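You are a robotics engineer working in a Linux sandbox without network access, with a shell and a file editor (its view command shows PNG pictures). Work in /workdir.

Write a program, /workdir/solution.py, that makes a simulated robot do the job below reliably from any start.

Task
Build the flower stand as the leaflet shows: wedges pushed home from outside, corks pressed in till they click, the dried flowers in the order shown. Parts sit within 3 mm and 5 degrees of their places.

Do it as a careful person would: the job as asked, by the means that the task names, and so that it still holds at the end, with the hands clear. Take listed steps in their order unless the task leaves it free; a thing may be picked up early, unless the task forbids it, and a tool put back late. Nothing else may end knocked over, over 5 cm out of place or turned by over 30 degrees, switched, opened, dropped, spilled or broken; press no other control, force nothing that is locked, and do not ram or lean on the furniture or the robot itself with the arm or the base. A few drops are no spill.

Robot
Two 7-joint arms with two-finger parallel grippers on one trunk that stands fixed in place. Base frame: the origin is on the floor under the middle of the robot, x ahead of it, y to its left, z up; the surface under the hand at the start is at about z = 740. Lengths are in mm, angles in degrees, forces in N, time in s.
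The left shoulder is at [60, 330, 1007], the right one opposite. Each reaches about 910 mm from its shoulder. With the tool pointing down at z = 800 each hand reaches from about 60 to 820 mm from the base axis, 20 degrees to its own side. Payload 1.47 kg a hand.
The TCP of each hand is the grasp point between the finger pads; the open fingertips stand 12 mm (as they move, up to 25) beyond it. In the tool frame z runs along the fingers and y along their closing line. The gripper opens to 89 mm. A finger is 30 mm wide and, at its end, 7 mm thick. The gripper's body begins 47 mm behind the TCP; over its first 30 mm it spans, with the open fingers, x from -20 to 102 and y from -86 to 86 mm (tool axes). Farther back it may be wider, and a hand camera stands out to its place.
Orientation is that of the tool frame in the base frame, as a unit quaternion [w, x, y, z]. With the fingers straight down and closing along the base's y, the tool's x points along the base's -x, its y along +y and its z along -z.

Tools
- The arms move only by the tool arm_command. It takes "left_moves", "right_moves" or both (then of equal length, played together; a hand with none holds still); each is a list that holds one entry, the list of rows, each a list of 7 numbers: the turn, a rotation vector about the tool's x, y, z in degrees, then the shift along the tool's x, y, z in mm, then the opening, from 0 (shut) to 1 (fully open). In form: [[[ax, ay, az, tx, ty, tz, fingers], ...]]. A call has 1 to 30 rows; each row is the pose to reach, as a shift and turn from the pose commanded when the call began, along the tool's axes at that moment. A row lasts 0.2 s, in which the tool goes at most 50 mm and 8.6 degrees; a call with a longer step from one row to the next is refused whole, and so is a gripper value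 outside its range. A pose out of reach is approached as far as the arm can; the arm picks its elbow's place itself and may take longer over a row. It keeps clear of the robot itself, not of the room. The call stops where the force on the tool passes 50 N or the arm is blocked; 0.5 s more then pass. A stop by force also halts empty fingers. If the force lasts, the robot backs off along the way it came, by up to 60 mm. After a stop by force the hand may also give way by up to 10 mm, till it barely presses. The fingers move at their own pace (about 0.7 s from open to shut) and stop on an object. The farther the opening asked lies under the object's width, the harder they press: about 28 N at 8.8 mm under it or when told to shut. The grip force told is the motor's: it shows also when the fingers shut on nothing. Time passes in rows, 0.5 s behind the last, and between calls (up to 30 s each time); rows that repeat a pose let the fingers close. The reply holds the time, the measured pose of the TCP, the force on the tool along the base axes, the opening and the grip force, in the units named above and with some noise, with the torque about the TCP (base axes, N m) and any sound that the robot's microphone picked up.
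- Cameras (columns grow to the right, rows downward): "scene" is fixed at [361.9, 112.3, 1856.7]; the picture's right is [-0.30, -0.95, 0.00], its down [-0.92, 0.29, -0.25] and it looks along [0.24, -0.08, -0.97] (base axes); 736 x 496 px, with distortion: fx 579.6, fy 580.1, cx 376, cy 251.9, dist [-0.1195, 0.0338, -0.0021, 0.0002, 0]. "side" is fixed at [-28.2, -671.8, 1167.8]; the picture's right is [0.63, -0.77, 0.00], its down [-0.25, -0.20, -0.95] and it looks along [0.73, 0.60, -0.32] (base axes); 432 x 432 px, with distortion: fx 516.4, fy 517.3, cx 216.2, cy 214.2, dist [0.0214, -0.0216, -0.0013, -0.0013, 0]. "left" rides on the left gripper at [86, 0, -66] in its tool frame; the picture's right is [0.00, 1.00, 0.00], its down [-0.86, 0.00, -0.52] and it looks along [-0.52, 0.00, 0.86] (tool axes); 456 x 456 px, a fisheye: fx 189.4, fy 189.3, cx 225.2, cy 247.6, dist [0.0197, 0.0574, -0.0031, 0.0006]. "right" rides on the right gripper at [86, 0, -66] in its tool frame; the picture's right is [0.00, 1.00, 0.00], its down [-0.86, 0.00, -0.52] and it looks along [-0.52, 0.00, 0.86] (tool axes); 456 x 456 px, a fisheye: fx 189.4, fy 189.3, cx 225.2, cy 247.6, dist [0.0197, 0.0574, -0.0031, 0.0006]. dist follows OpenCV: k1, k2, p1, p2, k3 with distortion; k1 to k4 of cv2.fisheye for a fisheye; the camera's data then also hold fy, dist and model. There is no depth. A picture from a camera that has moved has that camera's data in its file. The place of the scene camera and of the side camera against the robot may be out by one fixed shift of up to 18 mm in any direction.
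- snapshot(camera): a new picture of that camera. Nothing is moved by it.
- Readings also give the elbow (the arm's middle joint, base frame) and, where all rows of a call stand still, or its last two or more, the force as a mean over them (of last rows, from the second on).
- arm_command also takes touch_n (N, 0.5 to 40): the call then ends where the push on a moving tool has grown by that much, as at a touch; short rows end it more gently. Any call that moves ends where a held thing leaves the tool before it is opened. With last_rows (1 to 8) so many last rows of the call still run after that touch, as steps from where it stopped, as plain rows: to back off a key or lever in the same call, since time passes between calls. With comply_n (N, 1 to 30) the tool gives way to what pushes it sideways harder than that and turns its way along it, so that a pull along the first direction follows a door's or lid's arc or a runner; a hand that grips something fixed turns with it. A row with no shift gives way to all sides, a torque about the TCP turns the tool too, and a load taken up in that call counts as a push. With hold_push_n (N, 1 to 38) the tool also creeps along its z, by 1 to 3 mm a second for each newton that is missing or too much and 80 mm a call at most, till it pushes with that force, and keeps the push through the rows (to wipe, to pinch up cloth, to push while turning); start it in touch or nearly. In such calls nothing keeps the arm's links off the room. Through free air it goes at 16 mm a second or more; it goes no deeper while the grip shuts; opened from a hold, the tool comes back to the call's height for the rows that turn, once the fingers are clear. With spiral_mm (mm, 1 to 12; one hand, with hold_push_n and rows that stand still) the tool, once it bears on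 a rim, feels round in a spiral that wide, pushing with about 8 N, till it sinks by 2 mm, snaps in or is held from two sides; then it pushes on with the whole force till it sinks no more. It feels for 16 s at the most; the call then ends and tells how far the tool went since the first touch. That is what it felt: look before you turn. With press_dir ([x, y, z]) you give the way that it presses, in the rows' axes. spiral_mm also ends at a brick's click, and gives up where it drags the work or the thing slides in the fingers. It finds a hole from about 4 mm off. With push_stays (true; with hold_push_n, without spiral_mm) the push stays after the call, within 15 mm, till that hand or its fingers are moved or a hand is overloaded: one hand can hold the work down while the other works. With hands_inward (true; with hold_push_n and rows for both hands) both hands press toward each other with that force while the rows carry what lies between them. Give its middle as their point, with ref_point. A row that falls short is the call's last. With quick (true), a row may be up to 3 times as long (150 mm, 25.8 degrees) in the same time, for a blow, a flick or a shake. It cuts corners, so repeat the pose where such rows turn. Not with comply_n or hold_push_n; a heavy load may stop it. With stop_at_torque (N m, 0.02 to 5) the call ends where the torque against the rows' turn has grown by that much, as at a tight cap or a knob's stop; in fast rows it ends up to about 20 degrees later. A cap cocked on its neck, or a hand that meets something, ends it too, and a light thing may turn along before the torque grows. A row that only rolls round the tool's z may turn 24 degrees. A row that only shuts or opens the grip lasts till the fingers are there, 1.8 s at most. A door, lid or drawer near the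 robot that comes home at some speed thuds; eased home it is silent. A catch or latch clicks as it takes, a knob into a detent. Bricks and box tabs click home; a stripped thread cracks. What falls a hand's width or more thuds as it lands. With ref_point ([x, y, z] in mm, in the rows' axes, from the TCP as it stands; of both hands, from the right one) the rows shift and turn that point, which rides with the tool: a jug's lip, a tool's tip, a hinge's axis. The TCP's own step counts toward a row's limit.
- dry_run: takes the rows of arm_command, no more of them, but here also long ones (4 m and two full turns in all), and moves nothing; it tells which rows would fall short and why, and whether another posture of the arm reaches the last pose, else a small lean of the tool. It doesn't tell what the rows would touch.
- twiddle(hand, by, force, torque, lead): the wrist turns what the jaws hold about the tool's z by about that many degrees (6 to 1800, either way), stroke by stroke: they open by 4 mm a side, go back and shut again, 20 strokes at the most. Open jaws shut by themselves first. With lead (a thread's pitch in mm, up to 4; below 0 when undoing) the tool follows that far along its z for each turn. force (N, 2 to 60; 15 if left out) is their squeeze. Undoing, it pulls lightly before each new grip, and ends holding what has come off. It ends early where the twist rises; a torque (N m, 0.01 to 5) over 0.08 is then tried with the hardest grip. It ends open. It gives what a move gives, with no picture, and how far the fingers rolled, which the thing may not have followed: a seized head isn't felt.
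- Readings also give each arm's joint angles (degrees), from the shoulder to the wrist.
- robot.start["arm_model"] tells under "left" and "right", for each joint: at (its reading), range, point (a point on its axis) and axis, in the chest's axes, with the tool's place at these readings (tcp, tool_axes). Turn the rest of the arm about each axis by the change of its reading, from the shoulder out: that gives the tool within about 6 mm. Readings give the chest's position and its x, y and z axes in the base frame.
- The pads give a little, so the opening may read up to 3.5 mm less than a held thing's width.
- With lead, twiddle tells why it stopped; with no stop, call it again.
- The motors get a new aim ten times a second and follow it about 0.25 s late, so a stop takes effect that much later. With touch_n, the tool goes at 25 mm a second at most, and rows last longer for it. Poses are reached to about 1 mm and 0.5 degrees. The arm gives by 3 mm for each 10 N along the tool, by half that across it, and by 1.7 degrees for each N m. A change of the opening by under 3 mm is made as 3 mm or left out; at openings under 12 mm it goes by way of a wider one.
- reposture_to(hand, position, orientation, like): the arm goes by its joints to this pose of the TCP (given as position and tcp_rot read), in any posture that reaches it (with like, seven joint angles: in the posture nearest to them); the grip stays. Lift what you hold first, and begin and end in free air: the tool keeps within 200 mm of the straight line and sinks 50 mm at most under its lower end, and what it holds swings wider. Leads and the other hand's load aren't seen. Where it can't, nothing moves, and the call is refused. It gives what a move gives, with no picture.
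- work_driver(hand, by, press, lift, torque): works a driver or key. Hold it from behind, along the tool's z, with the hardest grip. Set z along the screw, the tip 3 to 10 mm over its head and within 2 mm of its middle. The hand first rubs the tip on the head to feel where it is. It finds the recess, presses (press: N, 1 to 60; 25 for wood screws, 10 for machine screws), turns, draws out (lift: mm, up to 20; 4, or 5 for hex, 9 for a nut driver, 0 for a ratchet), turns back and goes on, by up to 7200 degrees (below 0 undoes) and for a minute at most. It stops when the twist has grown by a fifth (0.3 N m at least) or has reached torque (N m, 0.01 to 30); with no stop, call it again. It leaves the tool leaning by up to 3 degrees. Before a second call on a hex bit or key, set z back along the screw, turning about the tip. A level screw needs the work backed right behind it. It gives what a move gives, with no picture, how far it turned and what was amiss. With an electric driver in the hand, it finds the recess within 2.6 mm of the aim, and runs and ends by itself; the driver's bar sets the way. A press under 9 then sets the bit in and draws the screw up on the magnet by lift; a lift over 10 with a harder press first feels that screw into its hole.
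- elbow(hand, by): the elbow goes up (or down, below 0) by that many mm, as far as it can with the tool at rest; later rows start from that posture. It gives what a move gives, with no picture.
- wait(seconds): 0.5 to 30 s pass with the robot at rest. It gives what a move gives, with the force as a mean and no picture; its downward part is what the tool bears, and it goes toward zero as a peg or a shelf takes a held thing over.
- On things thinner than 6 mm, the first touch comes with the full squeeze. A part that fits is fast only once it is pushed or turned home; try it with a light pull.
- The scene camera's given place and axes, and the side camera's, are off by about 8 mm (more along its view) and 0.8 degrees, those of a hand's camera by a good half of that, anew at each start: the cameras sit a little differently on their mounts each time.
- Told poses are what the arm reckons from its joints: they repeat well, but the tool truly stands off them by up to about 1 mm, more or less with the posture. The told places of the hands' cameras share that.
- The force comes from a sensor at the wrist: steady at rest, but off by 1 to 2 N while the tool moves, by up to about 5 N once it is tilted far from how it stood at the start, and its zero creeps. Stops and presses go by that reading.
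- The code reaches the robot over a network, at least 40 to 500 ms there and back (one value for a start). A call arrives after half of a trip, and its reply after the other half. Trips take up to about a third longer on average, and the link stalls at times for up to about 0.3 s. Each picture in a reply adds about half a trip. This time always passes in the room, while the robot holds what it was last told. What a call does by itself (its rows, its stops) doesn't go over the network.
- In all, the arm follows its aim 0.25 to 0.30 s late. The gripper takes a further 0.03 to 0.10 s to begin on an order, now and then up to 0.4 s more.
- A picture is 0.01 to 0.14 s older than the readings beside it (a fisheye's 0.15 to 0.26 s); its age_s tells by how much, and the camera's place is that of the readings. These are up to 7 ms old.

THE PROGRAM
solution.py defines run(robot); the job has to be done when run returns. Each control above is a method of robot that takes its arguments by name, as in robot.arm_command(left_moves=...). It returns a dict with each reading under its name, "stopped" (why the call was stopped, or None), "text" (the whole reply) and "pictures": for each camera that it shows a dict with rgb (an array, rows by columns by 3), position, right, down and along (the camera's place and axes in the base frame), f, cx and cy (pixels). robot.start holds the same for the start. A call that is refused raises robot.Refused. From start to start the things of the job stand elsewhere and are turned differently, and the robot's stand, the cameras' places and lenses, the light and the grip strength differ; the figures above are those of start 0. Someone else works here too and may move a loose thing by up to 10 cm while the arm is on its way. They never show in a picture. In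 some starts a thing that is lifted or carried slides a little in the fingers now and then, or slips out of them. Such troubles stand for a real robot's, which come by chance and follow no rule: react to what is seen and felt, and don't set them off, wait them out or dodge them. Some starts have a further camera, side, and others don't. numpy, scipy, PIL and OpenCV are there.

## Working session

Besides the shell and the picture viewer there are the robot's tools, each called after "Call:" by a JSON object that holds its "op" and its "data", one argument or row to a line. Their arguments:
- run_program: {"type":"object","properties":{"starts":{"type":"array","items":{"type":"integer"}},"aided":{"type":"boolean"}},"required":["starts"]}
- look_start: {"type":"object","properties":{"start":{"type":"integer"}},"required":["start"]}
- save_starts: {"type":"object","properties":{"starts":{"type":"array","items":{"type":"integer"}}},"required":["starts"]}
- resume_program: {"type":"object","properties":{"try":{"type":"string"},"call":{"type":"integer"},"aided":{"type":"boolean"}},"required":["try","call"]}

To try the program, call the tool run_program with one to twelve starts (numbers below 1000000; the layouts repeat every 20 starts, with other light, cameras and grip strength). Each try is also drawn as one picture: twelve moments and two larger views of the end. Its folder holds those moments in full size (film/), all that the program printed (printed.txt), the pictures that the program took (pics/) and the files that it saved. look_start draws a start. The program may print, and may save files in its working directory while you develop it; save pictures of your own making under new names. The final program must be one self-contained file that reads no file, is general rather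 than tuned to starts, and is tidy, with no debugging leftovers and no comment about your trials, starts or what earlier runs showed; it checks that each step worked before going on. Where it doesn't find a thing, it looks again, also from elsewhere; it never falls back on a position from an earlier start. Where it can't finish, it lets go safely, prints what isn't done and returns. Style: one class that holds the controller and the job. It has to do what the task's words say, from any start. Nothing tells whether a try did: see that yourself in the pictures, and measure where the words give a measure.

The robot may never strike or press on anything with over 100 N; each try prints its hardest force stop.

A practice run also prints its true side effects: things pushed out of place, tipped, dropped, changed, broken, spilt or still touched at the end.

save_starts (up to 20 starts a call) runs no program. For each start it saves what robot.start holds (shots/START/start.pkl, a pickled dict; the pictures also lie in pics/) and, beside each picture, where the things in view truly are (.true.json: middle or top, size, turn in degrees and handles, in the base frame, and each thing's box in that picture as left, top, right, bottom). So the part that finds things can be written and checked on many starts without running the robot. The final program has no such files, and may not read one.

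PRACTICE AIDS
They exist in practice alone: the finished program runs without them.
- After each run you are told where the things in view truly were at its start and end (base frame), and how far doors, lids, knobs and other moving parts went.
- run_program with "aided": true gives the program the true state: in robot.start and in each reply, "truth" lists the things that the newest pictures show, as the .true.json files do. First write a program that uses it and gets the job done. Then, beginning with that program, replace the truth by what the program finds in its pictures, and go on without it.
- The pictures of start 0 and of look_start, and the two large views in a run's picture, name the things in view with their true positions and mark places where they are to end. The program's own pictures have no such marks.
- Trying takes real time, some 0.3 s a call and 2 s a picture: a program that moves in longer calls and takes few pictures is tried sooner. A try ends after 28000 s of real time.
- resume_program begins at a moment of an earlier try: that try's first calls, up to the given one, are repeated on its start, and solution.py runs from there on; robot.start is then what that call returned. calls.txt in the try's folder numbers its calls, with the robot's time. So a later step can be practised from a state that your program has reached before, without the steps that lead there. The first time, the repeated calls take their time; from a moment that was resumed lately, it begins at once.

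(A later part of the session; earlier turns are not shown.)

Call:
{"op": "run_program", "data": {
  "starts": [230,231,232,233,234,235,236,237,238,239]
}}

```text
start 230: the program ran to its end; ended at 933 s after 449 calls; force stops 0; side effects: none; picture: runs/027_start230/film.png
truly, at the start (base frame, mm): stand plinth middle [681.0, 54.0, 751.0], turned 111.0 degrees; slate sign middle [550.0, -220.0, 763.0], turned -90.0 degrees; stepped post middle [536.0, 256.0, 802.0], turned -70.0 degrees; stepped post middle [614.0, 273.0, 802.0], turned -73.0 degrees; dark rail middle [621.0, 444.0, 761.0], turned -6.0 degrees; pale rail middle [612.0, 360.0, 761.0], turned -6.0 degrees; wedge middle [568.0, -157.0, 758.0], turned 63.0 degrees; wedge middle [711.0, -352.0, 750.0], turned -155.0 degrees; glass tube middle [522.0, -134.0, 794.0], turned -8.0 degrees; glass tube middle [685.0, -192.0, 794.0], turned -90.0 degrees; glass tube middle [685.0, -248.0, 794.0], turned -90.0 degrees; glass tube middle [791.0, -348.0, 786.0], turned 4.0 degrees; lavender stem middle [752.0, -246.0, 830.0], turned -90.0 degrees; billy button stem middle [751.0, -134.0, 819.0], turned -90.0 degrees; globe amaranth stem middle [751.0, -302.0, 820.0], turned -90.0 degrees; bunny tail stem middle [751.0, -190.0, 826.0], turned -90.0 degrees
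truly, at the end (base frame, mm): stand plinth middle [567.0, 55.0, 751.0], turned -62.0 degrees; slate sign middle [534.0, 38.0, 767.0], turned -62.0 degrees; stepped post middle [632.0, -29.0, 800.0], turned 118.0 degrees; stepped post middle [535.0, 155.0, 800.0], turned -62.0 degrees; dark rail middle [584.0, 63.0, 787.0], turned -62.0 degrees; pale rail middle [584.0, 63.0, 825.0], turned -62.0 degrees; wedge middle [534.0, 158.0, 840.0], turned 118.0 degrees; wedge middle [634.0, -31.0, 840.0], turned -62.0 degrees; glass tube middle [574.0, 82.0, 808.0], turned 2.0 degrees; glass tube middle [554.0, 121.0, 808.0], turned -41.0 degrees; glass tube middle [595.0, 44.0, 808.0], turned 0.0 degrees; glass tube middle [615.0, 4.0, 808.0], turned 48.0 degrees; lavender stem middle [555.0, 122.0, 848.0], turned -90.0 degrees; billy button stem middle [575.0, 83.0, 837.0], turned -44.0 degrees; globe amaranth stem middle [595.0, 43.0, 838.0], turned -72.0 degrees; bunny tail stem middle [615.0, 4.0, 844.0], turned -67.0 degrees
The flower stand is built.

start 231: the program ran to its end; ended at 976 s after 453 calls; force stops 0; side effects: none; picture: runs/027_start231/film.png
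truly, at the start (base frame, mm): stand plinth middle [673.0, 58.0, 751.0], turned -161.0 degrees; slate sign middle [500.0, -220.0, 763.0], turned -90.0 degrees; stepped post middle [718.0, 206.0, 794.0], turned -122.0 degrees; stepped post middle [639.0, 270.0, 802.0], turned 147.0 degrees; dark rail middle [590.0, 455.0, 761.0], turned 7.0 degrees; pale rail middle [601.0, 371.0, 761.0], turned 7.0 degrees; wedge middle [458.0, -159.0, 755.0], turned 23.0 degrees; wedge middle [455.0, -317.0, 754.0], turned -32.0 degrees; glass tube middle [691.0, -51.0, 753.0], turned 178.0 degrees; glass tube middle [635.0, -192.0, 794.0], turned -90.0 degrees; glass tube middle [598.0, -292.0, 794.0], turned 93.0 degrees; glass tube middle [577.0, -352.0, 786.0], turned -80.0 degrees; lavender stem middle [701.0, -247.0, 830.0], turned -90.0 degrees; billy button stem middle [701.0, -135.0, 819.0], turned -90.0 degrees; globe amaranth stem middle [701.0, -303.0, 820.0], turned -90.0 degrees; bunny tail stem middle [701.0, -191.0, 826.0], turned -90.0 degrees
truly, at the end (base frame, mm): stand plinth middle [533.0, 67.0, 751.0], turned -57.0 degrees; slate sign middle [501.0, 46.0, 767.0], turned -57.0 degrees; stepped post middle [491.0, 164.0, 800.0], turned -57.0 degrees; stepped post middle [605.0, -10.0, 800.0], turned -57.0 degrees; dark rail middle [548.0, 77.0, 787.0], turned -57.0 degrees; pale rail middle [548.0, 77.0, 825.0], turned -57.0 degrees; wedge middle [489.0, 166.0, 840.0], turned 123.0 degrees; wedge middle [607.0, -13.0, 840.0], turned -57.0 degrees; glass tube middle [536.0, 95.0, 808.0], turned -39.0 degrees; glass tube middle [585.0, 21.0, 808.0], turned -140.0 degrees; glass tube middle [512.0, 132.0, 808.0], turned 67.0 degrees; glass tube middle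 [561.0, 59.0, 808.0], turned -96.0 degrees; lavender stem middle [513.0, 131.0, 848.0], turned 131.0 degrees; billy button stem middle [537.0, 94.0, 837.0], turned -120.0 degrees; globe amaranth stem middle [561.0, 59.0, 838.0], turned 49.0 degrees; bunny tail stem middle [585.0, 21.0, 844.0], turned -78.0 degrees
The flower stand is built.

start 232: the program ran to its end; ended at 1639 s after 694 calls; force stops 0; side effects: none; picture: runs/027_start232/film.png
truly, at the start (base frame, mm): stand plinth middle [661.0, -113.0, 751.0], turned 167.0 degrees; slate sign middle [500.0, -370.0, 763.0], turned -90.0 degrees; stepped post middle [626.0, -4.0, 760.0], turned 79.0 degrees; stepped post middle [528.0, 0.0, 748.0], turned 166.0 degrees; dark rail middle [611.0, 287.0, 761.0], turned 3.0 degrees; pale rail middle [614.0, 202.0, 761.0], turned 3.0 degrees; wedge middle [449.0, -356.0, 743.0], turned -55.0 degrees; wedge middle [446.0, -489.0, 743.0], turned 61.0 degrees; glass tube middle [742.0, -362.0, 786.0], turned 166.0 degrees; glass tube middle [752.0, -552.0, 753.0], turned -160.0 degrees; glass tube middle [625.0, -189.0, 763.0], turned 122.0 degrees; glass tube middle [536.0, -504.0, 786.0], turned 41.0 degrees; lavender stem middle [702.0, -396.0, 830.0], turned -90.0 degrees; billy button stem middle [701.0, -284.0, 819.0], turned -90.0 degrees; globe amaranth stem middle [701.0, -452.0, 820.0], turned -90.0 degrees; bunny tail stem middle [702.0, -340.0, 826.0], turned -90.0 degrees
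truly, at the end (base frame, mm): stand plinth middle [511.0, -80.0, 751.0], turned -88.0 degrees; slate sign middle [473.0, -81.0, 767.0], turned 92.0 degrees; stepped post middle [532.0, -184.0, 800.0], turned 91.0 degrees; stepped post middle [526.0, 24.0, 800.0], turned -88.0 degrees; dark rail middle [529.0, -80.0, 787.0], turned -89.0 degrees; pale rail middle [529.0, -80.0, 825.0], turned -88.0 degrees; wedge middle [526.0, 27.0, 840.0], turned 92.0 degrees; wedge middle [532.0, -187.0, 840.0], turned -89.0 degrees; glass tube middle [529.0, -58.0, 808.0], turned -95.0 degrees; glass tube middle [527.0, -14.0, 808.0], turned 166.0 degrees; glass tube middle [531.0, -147.0, 808.0], turned 105.0 degrees; glass tube middle [530.0, -102.0, 808.0], turned 73.0 degrees; lavender stem middle [527.0, -13.0, 848.0], turned -155.0 degrees; billy button stem middle [529.0, -58.0, 837.0], turned -114.0 degrees; globe amaranth stem middle [530.0, -103.0, 838.0], turned -179.0 degrees; bunny tail stem middle [531.0, -146.0, 844.0], turned -55.0 degrees
The flower stand is built.

start 233: the program ran to its end; ended at 1255 s after 575 calls; force stops 0; side effects: none; picture: runs/027_start233/film.png
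truly, at the start (base frame, mm): stand plinth middle [642.0, -78.0, 751.0], turned 51.0 degrees; slate sign middle [500.0, -370.0, 763.0], turned -90.0 degrees; stepped post middle [531.0, 151.0, 803.0], turned -92.0 degrees; stepped post middle [703.0, 168.0, 802.0], turned 117.0 degrees; dark rail middle [601.0, 314.0, 761.0], turned -2.0 degrees; pale rail middle [598.0, 229.0, 761.0], turned -2.0 degrees; wedge middle [528.0, -303.0, 758.0], turned 74.0 degrees; wedge middle [456.0, -504.0, 750.0], turned -8.0 degrees; glass tube middle [612.0, -547.0, 752.0], turned -4.0 degrees; glass tube middle [739.0, -236.0, 786.0], turned -176.0 degrees; glass tube middle [720.0, -188.0, 752.0], turned 177.0 degrees; glass tube middle [528.0, -204.0, 753.0], turned -169.0 degrees; lavender stem middle [701.0, -397.0, 830.0], turned -90.0 degrees; billy button stem middle [701.0, -285.0, 819.0], turned -90.0 degrees; globe amaranth stem middle [701.0, -453.0, 820.0], turned -90.0 degrees; bunny tail stem middle [701.0, -341.0, 826.0], turned -90.0 degrees
truly, at the end (base frame, mm): stand plinth middle [563.0, -79.0, 751.0], turned -50.0 degrees; slate sign middle [534.0, -103.0, 767.0], turned 130.0 degrees; stepped post middle [510.0, 12.0, 800.0], turned 130.0 degrees; stepped post middle [644.0, -147.0, 800.0], turned 130.0 degrees; dark rail middle [578.0, -68.0, 787.0], turned -50.0 degrees; pale rail middle [577.0, -68.0, 825.0], turned -50.0 degrees; wedge middle [647.0, -149.0, 840.0], turned -50.0 degrees; wedge middle [509.0, 14.0, 840.0], turned 130.0 degrees; glass tube middle [564.0, -51.0, 808.0], turned -170.0 degrees; glass tube middle [592.0, -84.0, 808.0], turned 126.0 degrees; glass tube middle [535.0, -18.0, 808.0], turned -35.0 degrees; glass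 tube middle [620.0, -117.0, 808.0], turned 27.0 degrees; lavender stem middle [534.0, -17.0, 848.0], turned -159.0 degrees; billy button stem middle [563.0, -51.0, 837.0], turned -17.0 degrees; globe amaranth stem middle [591.0, -84.0, 838.0], turned -78.0 degrees; bunny tail stem middle [619.0, -118.0, 844.0], turned -60.0 degrees
The flower stand is built.

start 234: the program ran to its end; ended at 1228 s after 568 calls; force stops 0; side effects: none; picture: runs/027_start234/film.png
truly, at the start (base frame, mm): stand plinth middle [612.0, 89.0, 751.0], turned 87.0 degrees; slate sign middle [500.0, -220.0, 763.0], turned -90.0 degrees; stepped post middle [539.0, 336.0, 802.0], turned 81.0 degrees; stepped post middle [691.0, 190.0, 748.0], turned 135.0 degrees; dark rail middle [591.0, 470.0, 761.0], turned -7.0 degrees; pale rail middle [581.0, 386.0, 761.0], turned -7.0 degrees; wedge middle [459.0, -284.0, 755.0], turned 29.0 degrees; wedge middle [466.0, -354.0, 750.0], turned 143.0 degrees; glass tube middle [599.0, -185.0, 794.0], turned 132.0 degrees; glass tube middle [532.0, -181.0, 794.0], turned -96.0 degrees; glass tube middle [560.0, -354.0, 786.0], turned -40.0 degrees; glass tube middle [635.0, -304.0, 794.0], turned -90.0 degrees; lavender stem middle [702.0, -246.0, 830.0], turned -90.0 degrees; billy button stem middle [701.0, -134.0, 819.0], turned -90.0 degrees; globe amaranth stem middle [701.0, -302.0, 820.0], turned -90.0 degrees; bunny tail stem middle [701.0, -190.0, 826.0], turned -90.0 degrees
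truly, at the end (base frame, mm): stand plinth middle [540.0, 77.0, 751.0], turned -53.0 degrees; slate sign middle [509.0, 54.0, 767.0], turned -52.0 degrees; stepped post middle [617.0, 6.0, 800.0], turned -52.0 degrees; stepped post middle [491.0, 171.0, 800.0], turned 128.0 degrees; dark rail middle [554.0, 88.0, 787.0], turned -52.0 degrees; pale rail middle [554.0, 89.0, 825.0], turned -52.0 degrees; wedge middle [489.0, 173.0, 840.0], turned 128.0 degrees; wedge middle [620.0, 3.0, 840.0], turned -52.0 degrees; glass tube middle [541.0, 106.0, 808.0], turned 146.0 degrees; glass tube middle [513.0, 141.0, 808.0], turned -112.0 degrees; glass tube middle [568.0, 72.0, 808.0], turned 21.0 degrees; glass tube middle [595.0, 37.0, 808.0], turned -97.0 degrees; lavender stem middle [513.0, 141.0, 848.0], turned 174.0 degrees; billy button stem middle [542.0, 106.0, 837.0], turned 135.0 degrees; globe amaranth stem middle [567.0, 72.0, 838.0], turned -60.0 degrees; bunny tail stem middle [595.0, 37.0, 844.0], turned -77.0 degrees
The flower stand is built.

start 235: the program ran to its end; ended at 1335 s after 580 calls; force stops 0; side effects: none; picture: runs/027_start235/film.png
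truly, at the start (base frame, mm): stand plinth middle [624.0, 178.0, 751.0], turned 160.0 degrees; slate sign middle [500.0, -170.0, 763.0], turned -90.0 degrees; stepped post middle [488.0, 341.0, 802.0], turned 167.0 degrees; stepped post middle [714.0, 334.0, 802.0], turned 143.0 degrees; dark rail middle [589.0, 502.0, 761.0], turned 2.0 degrees; pale rail middle [592.0, 417.0, 761.0], turned 2.0 degrees; wedge middle [614.0, -30.0, 743.0], turned 26.0 degrees; wedge middle [460.0, -282.0, 743.0], turned 90.0 degrees; glass tube middle [457.0, -227.0, 786.0], turned -161.0 degrees; glass tube middle [589.0, -353.0, 753.0], turned -4.0 degrees; glass tube middle [457.0, -175.0, 786.0], turned 146.0 degrees; glass tube middle [704.0, -303.0, 786.0], turned -84.0 degrees; lavender stem middle [702.0, -196.0, 830.0], turned -90.0 degrees; billy button stem middle [701.0, -84.0, 819.0], turned -90.0 degrees; globe amaranth stem middle [701.0, -252.0, 820.0], turned -90.0 degrees; bunny tail stem middle [701.0, -140.0, 826.0], turned -90.0 degrees
truly, at the end (base frame, mm): stand plinth middle [525.0, 106.0, 751.0], turned -50.0 degrees; slate sign middle [496.0, 81.0, 767.0], turned -50.0 degrees; stepped post middle [606.0, 38.0, 800.0], turned -50.0 degrees; stepped post middle [472.0, 197.0, 800.0], turned 130.0 degrees; dark rail middle [538.0, 118.0, 787.0], turned -50.0 degrees; pale rail middle [539.0, 118.0, 825.0], turned -50.0 degrees; wedge middle [470.0, 200.0, 840.0], turned 130.0 degrees; wedge middle [608.0, 36.0, 840.0], turned -49.0 degrees; glass tube middle [581.0, 67.0, 808.0], turned -77.0 degrees; glass tube middle [553.0, 101.0, 808.0], turned 124.0 degrees; glass tube middle [524.0, 135.0, 808.0], turned -163.0 degrees; glass tube middle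 [496.0, 168.0, 808.0], turned -15.0 degrees; lavender stem middle [495.0, 169.0, 848.0], turned 160.0 degrees; billy button stem middle [524.0, 134.0, 837.0], turned 42.0 degrees; globe amaranth stem middle [552.0, 102.0, 838.0], turned -80.0 degrees; bunny tail stem middle [582.0, 67.0, 844.0], turned -55.0 degrees
The flower stand is built.

start 236: the program ran to its end; ended at 1085 s after 514 calls; force stops 0; side effects: none; picture: runs/027_start236/film.png
truly, at the start (base frame, mm): stand plinth middle [574.0, -19.0, 751.0], turned -160.0 degrees; slate sign middle [500.0, -270.0, 763.0], turned -90.0 degrees; stepped post middle [594.0, 216.0, 802.0], turned 108.0 degrees; stepped post middle [715.0, 197.0, 802.0], turned 74.0 degrees; dark rail middle [651.0, 384.0, 761.0], turned -15.0 degrees; pale rail middle [630.0, 302.0, 761.0], turned -15.0 degrees; wedge middle [461.0, -198.0, 755.0], turned -144.0 degrees; wedge middle [456.0, -173.0, 747.0], turned -31.0 degrees; glass tube middle [723.0, -402.0, 786.0], turned -152.0 degrees; glass tube middle [550.0, -454.0, 753.0], turned -179.0 degrees; glass tube middle [690.0, -442.0, 753.0], turned -179.0 degrees; glass tube middle [743.0, -317.0, 786.0], turned -169.0 degrees; lavender stem middle [702.0, -297.0, 830.0], turned -90.0 degrees; billy button stem middle [702.0, -185.0, 819.0], turned -90.0 degrees; globe amaranth stem middle [702.0, -353.0, 820.0], turned -90.0 degrees; bunny tail stem middle [702.0, -241.0, 826.0], turned -90.0 degrees
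truly, at the end (base frame, mm): stand plinth middle [571.0, 19.0, 751.0], turned -58.0 degrees; slate sign middle [539.0, -1.0, 767.0], turned -57.0 degrees; stepped post middle [641.0, -59.0, 800.0], turned -58.0 degrees; stepped post middle [530.0, 117.0, 800.0], turned 122.0 degrees; dark rail middle [586.0, 29.0, 787.0], turned -58.0 degrees; pale rail middle [586.0, 29.0, 825.0], turned -58.0 degrees; wedge middle [643.0, -61.0, 840.0], turned -58.0 degrees; wedge middle [529.0, 119.0, 840.0], turned 122.0 degrees; glass tube middle [551.0, 85.0, 808.0], turned -100.0 degrees; glass tube middle [598.0, 11.0, 808.0], turned -138.0 degrees; glass tube middle [573.0, 48.0, 808.0], turned -12.0 degrees; glass tube middle [621.0, -27.0, 808.0], turned -56.0 degrees; lavender stem middle [550.0, 85.0, 848.0], turned -95.0 degrees; billy button stem middle [573.0, 48.0, 837.0], turned -75.0 degrees; globe amaranth stem middle [598.0, 11.0, 838.0], turned -85.0 degrees; bunny tail stem middle [622.0, -27.0, 844.0], turned -64.0 degrees
The flower stand is built.

start 237: the program ran to its end; ended at 1261 s after 543 calls; force stops 0; side effects: none; picture: runs/027_start237/film.png
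truly, at the start (base frame, mm): stand plinth middle [651.0, 73.0, 751.0], turned 17.0 degrees; slate sign middle [550.0, -220.0, 763.0], turned -90.0 degrees; stepped post middle [857.0, 254.0, 748.0], turned -1.0 degrees; stepped post middle [670.0, 261.0, 802.0], turned 159.0 degrees; dark rail middle [650.0, 425.0, 761.0], turned 0.0 degrees; pale rail middle [650.0, 340.0, 761.0], turned 0.0 degrees; wedge middle [706.0, -92.0, 750.0], turned 175.0 degrees; wedge middle [574.0, -237.0, 758.0], turned -94.0 degrees; glass tube middle [601.0, -88.0, 786.0], turned 131.0 degrees; glass tube middle [540.0, -85.0, 786.0], turned -165.0 degrees; glass tube middle [791.0, -344.0, 786.0], turned -93.0 degrees; glass tube middle [667.0, -397.0, 752.0], turned -4.0 degrees; lavender stem middle [751.0, -247.0, 830.0], turned -90.0 degrees; billy button stem middle [751.0, -135.0, 819.0], turned -90.0 degrees; globe amaranth stem middle [751.0, -303.0, 820.0], turned -90.0 degrees; bunny tail stem middle [751.0, -191.0, 826.0], turned -90.0 degrees
truly, at the end (base frame, mm): stand plinth middle [570.0, 61.0, 751.0], turned -51.0 degrees; slate sign middle [541.0, 37.0, 767.0], turned -51.0 degrees; stepped post middle [649.0, -8.0, 800.0], turned -51.0 degrees; stepped post middle [519.0, 153.0, 800.0], turned 129.0 degrees; dark rail middle [584.0, 73.0, 787.0], turned -51.0 degrees; pale rail middle [584.0, 73.0, 825.0], turned -51.0 degrees; wedge middle [517.0, 156.0, 840.0], turned 129.0 degrees; wedge middle [652.0, -10.0, 840.0], turned -51.0 degrees; glass tube middle [626.0, 22.0, 808.0], turned 146.0 degrees; glass tube middle [571.0, 90.0, 808.0], turned -132.0 degrees; glass tube middle [542.0, 124.0, 808.0], turned -33.0 degrees; glass tube middle [599.0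, 56.0, 808.0], turned 159.0 degrees; lavender stem middle [543.0, 125.0, 848.0], turned -100.0 degrees; billy button stem middle [571.0, 91.0, 837.0], turned -65.0 degrees; globe amaranth stem middle [599.0, 55.0, 838.0], turned -64.0 degrees; bunny tail stem middle [626.0, 22.0, 844.0], turned -61.0 degrees
The flower stand is built.

start 238: the program ran to its end; ended at 1112 s after 451 calls; force stops 0; side effects: none; picture: runs/027_start238/film.png
truly, at the start (base frame, mm): stand plinth middle [712.0, 25.0, 751.0], turned 115.0 degrees; slate sign middle [500.0, -270.0, 763.0], turned -90.0 degrees; stepped post middle [462.0, 223.0, 802.0], turned 81.0 degrees; stepped post middle [811.0, 228.0, 758.0], turned -86.0 degrees; dark rail middle [578.0, 396.0, 761.0], turned -1.0 degrees; pale rail middle [576.0, 311.0, 761.0], turned -1.0 degrees; wedge middle [494.0, -132.0, 754.0], turned -79.0 degrees; wedge middle [454.0, -325.0, 754.0], turned 21.0 degrees; glass tube middle [598.0, -198.0, 794.0], turned -127.0 degrees; glass tube middle [522.0, -190.0, 794.0], turned -64.0 degrees; glass tube middle [635.0, -298.0, 794.0], turned -90.0 degrees; glass tube middle [497.0, -453.0, 753.0], turned 0.0 degrees; lavender stem middle [702.0, -296.0, 830.0], turned -90.0 degrees; billy button stem middle [701.0, -184.0, 819.0], turned -90.0 degrees; globe amaranth stem middle [701.0, -352.0, 820.0], turned -90.0 degrees; bunny tail stem middle [702.0, -240.0, 826.0], turned -90.0 degrees
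truly, at the end (base frame, mm): stand plinth middle [552.0, 24.0, 751.0], turned -55.0 degrees; slate sign middle [521.0, 2.0, 767.0], turned -55.0 degrees; stepped post middle [627.0, -50.0, 800.0], turned 125.0 degrees; stepped post middle [507.0, 119.0, 800.0], turned 125.0 degrees; dark rail middle [567.0, 35.0, 787.0], turned -55.0 degrees; pale rail middle [567.0, 35.0, 825.0], turned -55.0 degrees; wedge middle [629.0, -52.0, 840.0], turned -55.0 degrees; wedge middle [505.0, 122.0, 840.0], turned 125.0 degrees; glass tube middle [529.0, 88.0, 808.0], turned -116.0 degrees; glass tube middle [581.0, 16.0, 808.0], turned -66.0 degrees; glass tube middle [606.0, -19.0, 808.0], turned -102.0 degrees; glass tube middle [555.0, 53.0, 808.0], turned -100.0 degrees; lavender stem middle [530.0, 87.0, 848.0], turned -104.0 degrees; billy button stem middle [556.0, 53.0, 837.0], turned -47.0 degrees; globe amaranth stem middle [580.0, 16.0, 838.0], turned -82.0 degrees; bunny tail stem middle [606.0, -19.0, 844.0], turned -63.0 degrees
The flower stand is built.

start 239: the program ran to its end; ended at 1366 s after 587 calls; force stops 0; side effects: none; picture: runs/027_start239/film.png
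truly, at the start (base frame, mm): stand plinth middle [656.0, 95.0, 751.0], turned 166.0 degrees; slate sign middle [500.0, -170.0, 763.0], turned -90.0 degrees; stepped post middle [622.0, 293.0, 802.0], turned 21.0 degrees; stepped post middle [732.0, 258.0, 802.0], turned -176.0 degrees; dark rail middle [643.0, 434.0, 761.0], turned -12.0 degrees; pale rail middle [625.0, 351.0, 761.0], turned -12.0 degrees; wedge middle [451.0, -166.0, 743.0], turned -69.0 degrees; wedge middle [497.0, -218.0, 758.0], turned 167.0 degrees; glass tube middle [595.0, -282.0, 794.0], turned 140.0 degrees; glass tube middle [635.0, -142.0, 794.0], turned -90.0 degrees; glass tube middle [635.0, -198.0, 794.0], turned -90.0 degrees; glass tube middle [744.0, -292.0, 786.0], turned 172.0 degrees; lavender stem middle [702.0, -196.0, 830.0], turned -90.0 degrees; billy button stem middle [701.0, -84.0, 819.0], turned -90.0 degrees; globe amaranth stem middle [701.0, -252.0, 820.0], turned -90.0 degrees; bunny tail stem middle [701.0, -140.0, 826.0], turned -90.0 degrees
truly, at the end (base frame, mm): stand plinth middle [515.0, 114.0, 751.0], turned 132.0 degrees; slate sign middle [544.0, 139.0, 767.0], turned 131.0 degrees; stepped post middle [433.0, 180.0, 800.0], turned -48.0 degrees; stepped post middle [571.0, 25.0, 800.0], turned 132.0 degrees; dark rail middle [502.0, 103.0, 787.0], turned -48.0 degrees; pale rail middle [502.0, 103.0, 825.0], turned -48.0 degrees; wedge middle [573.0, 23.0, 840.0], turned -48.0 degrees; wedge middle [431.0, 183.0, 840.0], turned 132.0 degrees; glass tube middle [546.0, 53.0, 808.0], turned 160.0 degrees; glass tube middle [517.0, 86.0, 808.0], turned -98.0 degrees; glass tube middle [487.0, 119.0, 808.0], turned -87.0 degrees; glass tube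 middle [459.0, 152.0, 808.0], turned 159.0 degrees; lavender stem middle [546.0, 55.0, 848.0], turned -47.0 degrees; billy button stem middle [518.0, 86.0, 837.0], turned -55.0 degrees; globe amaranth stem middle [487.0, 119.0, 838.0], turned -30.0 degrees; bunny tail stem middle [458.0, 152.0, 844.0], turned -75.0 degrees
The flower stand is built.
```

```bash
cd /workdir; md5sum solution.py; ls runs | tail -10; cat tmp/t47.py; cat tmp/end.py
```

```text
ee4376b5fa056a8d666e656b202aaab4  solution.py
027_start230
027_start231
027_start232
027_start233
027_start234
027_start235
027_start236
027_start237
027_start238
027_start239
from replay import *
# order: plinth, sign, post, post, dark, pale, wedge, wedge (x y z yaw); 4 tubes, lavender, billy, amaranth, bunny (x y z)
D={
200:"532 44 751 -69;496 31 767 -69;586 -46 800 -69;511 147 800 111;549 51 787 -69;549 51 825 -69;588 -49 840 -69;510 150 840 111;524 112 808;541 72 808;573 -10 808;557 31 808;524 112 848;540 72 837;557 31 838;573 -10 844",
201:"520 76 751 -64;486 60 767 -64;491 177 800 116;581 -10 800 116;537 84 787 116;537 84 825 116;490 180 840 116;583 -13 840 -64;566 25 808;547 64 808;508 144 808;527 104 808;508 145 848;527 104 837;547 63 838;566 25 844",
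202:"588 -31 751 -73;551 -42 767 -73;635 -125 800 -73;575 73 800 107;605 -26 787 -73;605 -26 825 -73;574 76 840 107;637 -128 840 -73;612 -47 808;599 -5 808;624 -88 808;587 37 808;586 39 848;599 -5 837;612 -47 838;624 -88 844",
203:"522 -74 751 -85;484 -77 767 95;531 31 800 95;548 -176 800 95;540 -72 787 -85;540 -72 825 -85;549 -179 840 -85;531 34 840 95;546 -138 808;538 -50 808;541 -94 808;535 -6 808;534 -6 848;538 -50 837;542 -94 838;545 -138 844",
204:"534 98 751 -49;505 73 767 -49;480 188 800 -49;616 31 800 -49;549 110 787 -49;549 110 825 -49;478 190 840 131;619 29 840 -49;535 126 808;506 159 808;593 59 808;564 93 808;505 159 848;535 126 837;564 93 838;593 59 844",
205:"530 65 751 -49;502 41 767 -49;476 155 800 131;612 -1 800 -49;544 77 787 -49;544 77 825 -49;474 158 840 131;615 -3 840 -49;529 94 808;587 27 808;501 126 808;558 61 808;500 125 848;529 94 837;558 61 838;587 26 844",
206:"523 25 751 -70;487 12 767 -70;576 -67 800 -70;505 128 800 110;540 31 787 -70;541 31 825 -70;504 131 840 110;577 -70 840 -70;562 -30 808;518 92 808;548 11 808;534 52 808;518 93 848;533 52 837;549 11 838;562 -30 844",
207:"542 123 751 -37;519 92 767 -37;470 200 800 -37;636 75 800 -37;553 137 787 -37;553 137 825 -37;467 201 840 143;638 73 840 -37;570 124 808;606 97 808;501 177 808;535 151 808;501 176 848;536 151 837;569 124 838;606 97 844",
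208:"510 55 751 -72;473 43 767 -72;559 -38 800 108;493 159 800 -71;526 60 787 108;527 60 825 108;493 162 840 109;560 -41 840 -72;534 39 808;547 -2 808;520 81 808;506 123 808;507 122 848;520 81 837;534 38 838;546 -2 844",
209:"567 38 751 -53;536 15 767 -53;643 -34 800 127;519 133 800 -53;582 49 787 -53;581 49 825 -54;517 135 840 126;644 -37 840 -53;542 102 808;621 -4 808;595 31 808;569 67 808;543 101 848;568 67 837;596 31 838;621 -6 844",
210:"575 29 751 -57;542 9 767 -57;646 -49 800 123;534 126 800 123;591 38 787 -57;590 39 825 -57;648 -51 840 -57;531 129 840 123;579 56 808;603 20 808;627 -17 808;555 93 808;555 93 848;579 56 837;603 19 838;627 -17 844",
211:"542 74 751 -60;509 55 767 -60;506 173 800 -60;610 -7 800 -60;558 83 787 -60;558 83 825 -60;504 176 840 120;612 -9 840 -60;547 103 808;525 141 808;591 26 808;569 65 808;526 142 848;547 104 837;569 64 838;591 27 844"}
K=['sign','post','post','dark rail','pale rail','wedge','wedge']+['tube']*4+list(FLOWERS)
for s,d in D.items():
    R=[np.array(r.split(),float) for r in d.split(';')]; P=pose((*R[0][:2],TABLE))@turn(Z,R[0][3]); E={}; A=0
    for k,r in zip(K,R[1:]):
        c=SHAPES[k].corners; c=(c.min(0)+c.max(0))/2
        E[k]=max(E.get(k,0),min(norm(carry(P@seat,c)-r[:3]) for seat in STEPS[k].seats))
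        if len(r)>3: A=max(A,abs((r[3]-R[0][3]+90)%180-90))
    w=max(E,key=E.get); print(s,'worst %.1f mm (%s)'%(E[w],w),'turn %.0f'%A,'wedge to wedge %.1f'%norm(R[6][:3]-R[7][:3]))
from replay import *
run=int(sys.argv[1])
for s in starts(run):
    R=kept(run,s); rows=[]
    for n,k in R.K.items():
        T=[t for v in k['views'][:1] for t in v['truth']]
        P=[t for t in T if t['name']=='stand plinth']
        if not P: continue
        F=pose(P[0]['centre'])@turn(Z,P[0]['yaw']); L=lambda t: carry(inverse(F),t['centre'])
        W=sorted([L(t) for t in T if t['name']=='wedge' and abs(t['centre'][2]-840)<2 and abs(L(t)[0])<125],key=lambda p:p[0])
        if len(W)==2: rows.append((k['state']['time'],-W[0][0]-107,W[1][0]-107))
    a=np.array(rows); m=len(a)
    print(s,'wedge out, by fifths:',' '.join('%.1f/%.1f'%tuple(c[:,1:].mean(0)) for c in np.array_split(a,5)) if m>=5 else '', '| tilt',' '.join('%s %.0f'%(t['name'][:4],t['tilt']) for t in T if t['tilt']>1.5))
print(T[0],P[0])
```

```bash
cd /workdir; md5sum solution.py tmp/final_b.py runs/027_start230/solution.py; python3 - <<'E'
s=open('/workdir/tmp/t47.py').read()
D='''D={
230:"567 55 751 -62;534 38 767 -62;632 -29 800 118;535 155 800 -62;584 63 787 -62;584 63 825 -62;534 158 840 118;634 -31 840 -62;574 82 808;554 121 808;595 44 808;615 4 808;555 122 848;575 83 837;595 43 838;615 4 844",
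231:"533 67 751 -57;501 46 767 -57;491 164 800 -57;605 -10 800 -57;548 77 787 -57;548 77 825 -57;489 166 840 123;607 -13 840 -57;536 95 808;585 21 808;512 132 808;561 59 808;513 131 848;537 94 837;561 59 838;585 21 844",
232:"511 -80 751 -88;473 -81 767 92;532 -184 800 91;526 24 800 -88;529 -80 787 -89;529 -80 825 -88;526 27 840 92;532 -187 840 -89;529 -58 808;527 -14 808;531 -147 808;530 -102 808;527 -13 848;529 -58 837;530 -103 838;531 -146 844",
233:"563 -79 751 -50;534 -103 767 130;510 12 800 130;644 -147 800 130;578 -68 787 -50;577 -68 825 -50;647 -149 840 -50;509 14 840 130;564 -51 808;592 -84 808;535 -18 808;620 -117 808;534 -17 848;563 -51 837;591 -84 838;619 -118 844",
234:"540 77 751 -53;509 54 767 -52;617 6 800 -52;491 171 800 128;554 88 787 -52;554 89 825 -52;489 173 840 128;620 3 840 -52;541 106 808;513 141 808;568 72 808;595 37 808;513 141 848;542 106 837;567 72 838;595 37 844",
235:"525 106 751 -50;496 81 767 -50;606 38 800 -50;472 197 800 130;538 118 787 -50;539 118 825 -50;470 200 840 130;608 36 840 -49;581 67 808;553 101 808;524 135 808;496 168 808;495 169 848;524 134 837;552 102 838;582 67 844",
236:"571 19 751 -58;539 -1 767 -57;641 -59 800 -58;530 117 800 122;586 29 787 -58;586 29 825 -58;643 -61 840 -58;529 119 840 122;551 85 808;598 11 808;573 48 808;621 -27 808;550 85 848;573 48 837;598 11 838;622 -27 844",
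237:"570 61 751 -51;541 37 767 -51;649 -8 800 -51;519 153 800 129;584 73 787 -51;584 73 825 -51;517 156 840 129;652 -10 840 -51;626 22 808;571 90 808;542 124 808;599 56 808;543 125 848;571 91 837;599 55 838;626 22 844",
238:"552 24 751 -55;521 2 767 -55;627 -50 800 125;507 119 800 125;567 35 787 -55;567 35 825 -55;629 -52 840 -55;505 122 840 125;529 88 808;581 16 808;606 -19 808;555 53 808;530 87 848;556 53 837;580 16 838;606 -19 844",
239:"515 114 751 132;544 139 767 131;433 180 800 -48;571 25 800 132;502 103 787 -48;502 103 825 -48;573 23 840 -48;431 183 840 132;546 53 808;517 86 808;487 119 808;459 152 808;546 55 848;518 86 837;487 119 838;458 152 844"}
'''
open('/workdir/tmp/t53.py','w').write(s[:s.index('D={')]+D+s[s.index("K=['sign'"):])
E
./py tmp/t53.py; ls runs/027_start230/film; ls runs/027_start230/pics | tail -4
python3 - <<'E'
import glob,os,cv2,numpy as np
ims=[]
for s in range(230,240):
    d=f'/workdir/runs/027_start{s}'
    p=sorted(glob.glob(d+'/pics/*.png'),key=lambda p:int(os.path.basename(p).split('_')[0]))[-1]
    im=cv2.imread(p); cv2.putText(im,str(s),(6,22),0,.8,(0,0,0),4); cv2.putText(im,str(s),(6,22),0,.8,(255,255,255),2); ims.append(cv2.resize(im,(400,400),interpolation=cv2.INTER_AREA))
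    t=open(d+'/calls.txt').read(); print(s,'waits',t.count(' wait'),open(d+'/printed.txt').read().strip()[-100:])
cv2.imwrite('/workdir/tmp/end27.png',np.vstack([np.hstack(ims[:5]),np.hstack(ims[5:])]))
E
md5sum solution.py
```

```text
ee4376b5fa056a8d666e656b202aaab4  solution.py
ee4376b5fa056a8d666e656b202aaab4  tmp/final_b.py
ee4376b5fa056a8d666e656b202aaab4  runs/027_start230/solution.py
230 worst 3.3 mm (lavender) turn 0 wedge to wedge 213.8
231 worst 1.8 mm (lavender) turn 0 wedge to wedge 214.4
232 worst 2.0 mm (globe amaranth) turn 1 wedge to wedge 214.1
233 worst 1.5 mm (wedge) turn 0 wedge to wedge 213.6
234 worst 2.4 mm (bunny tail) turn 1 wedge to wedge 214.6
235 worst 2.0 mm (lavender) turn 1 wedge to wedge 214.3
236 worst 1.9 mm (billy button) turn 1 wedge to wedge 213.1
237 worst 1.9 mm (billy button) turn 0 wedge to wedge 214.0
238 worst 2.1 mm (lavender) turn 0 wedge to wedge 213.7
239 worst 2.4 mm (lavender) turn 1 wedge to wedge 213.9
00_0s.png
01_56s.png
02_82s.png
03_120s.png
04_154s.png
05_222s.png
06_275s.png
07_388s.png
08_493s.png
09_693s.png
10_810s.png
11_933s.png
494_right.json
494_right.png
499_right.json
499_right.png
230 waits 0 The flower stand is built.
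231 waits 0 The flower stand is built.
232 waits 0 The flower stand is built.
233 waits 0 The flower stand is built.
234 waits 0 The flower stand is built.
235 waits 0 The flower stand is built.
236 waits 0 The flower stand is built.
237 waits 0 The flower stand is built.
238 waits 0 The flower stand is built.
239 waits 0 The flower stand is built.
ee4376b5fa056a8d666e656b202aaab4  solution.py
```

View /workdir/tmp/end27.png

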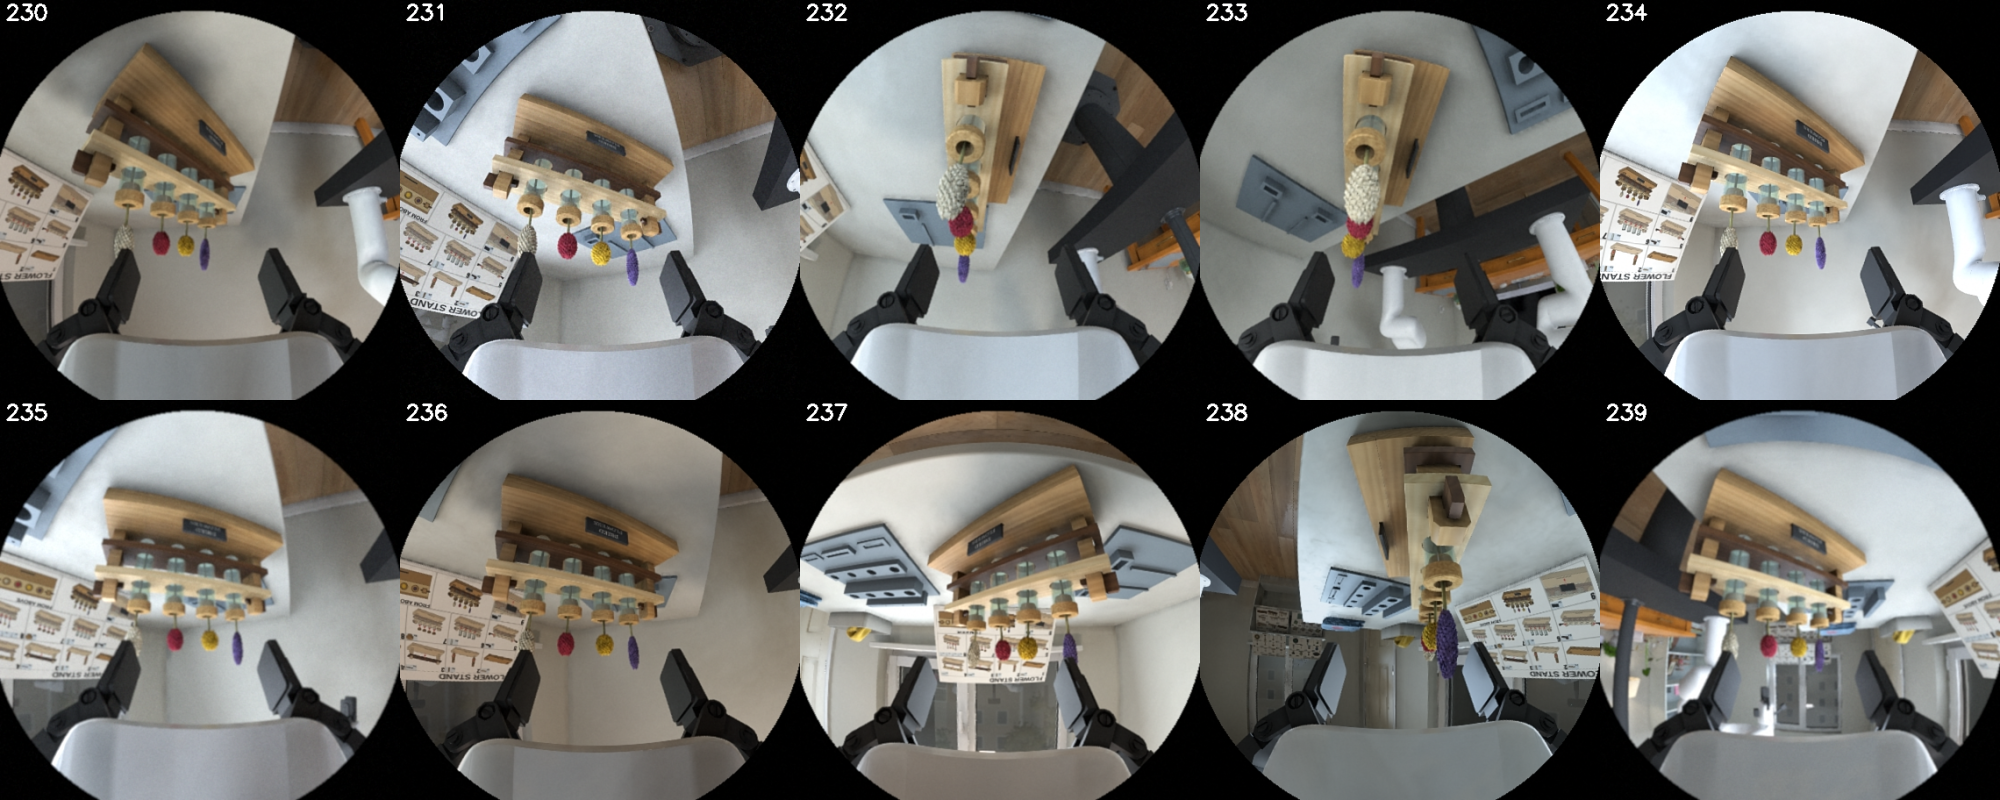

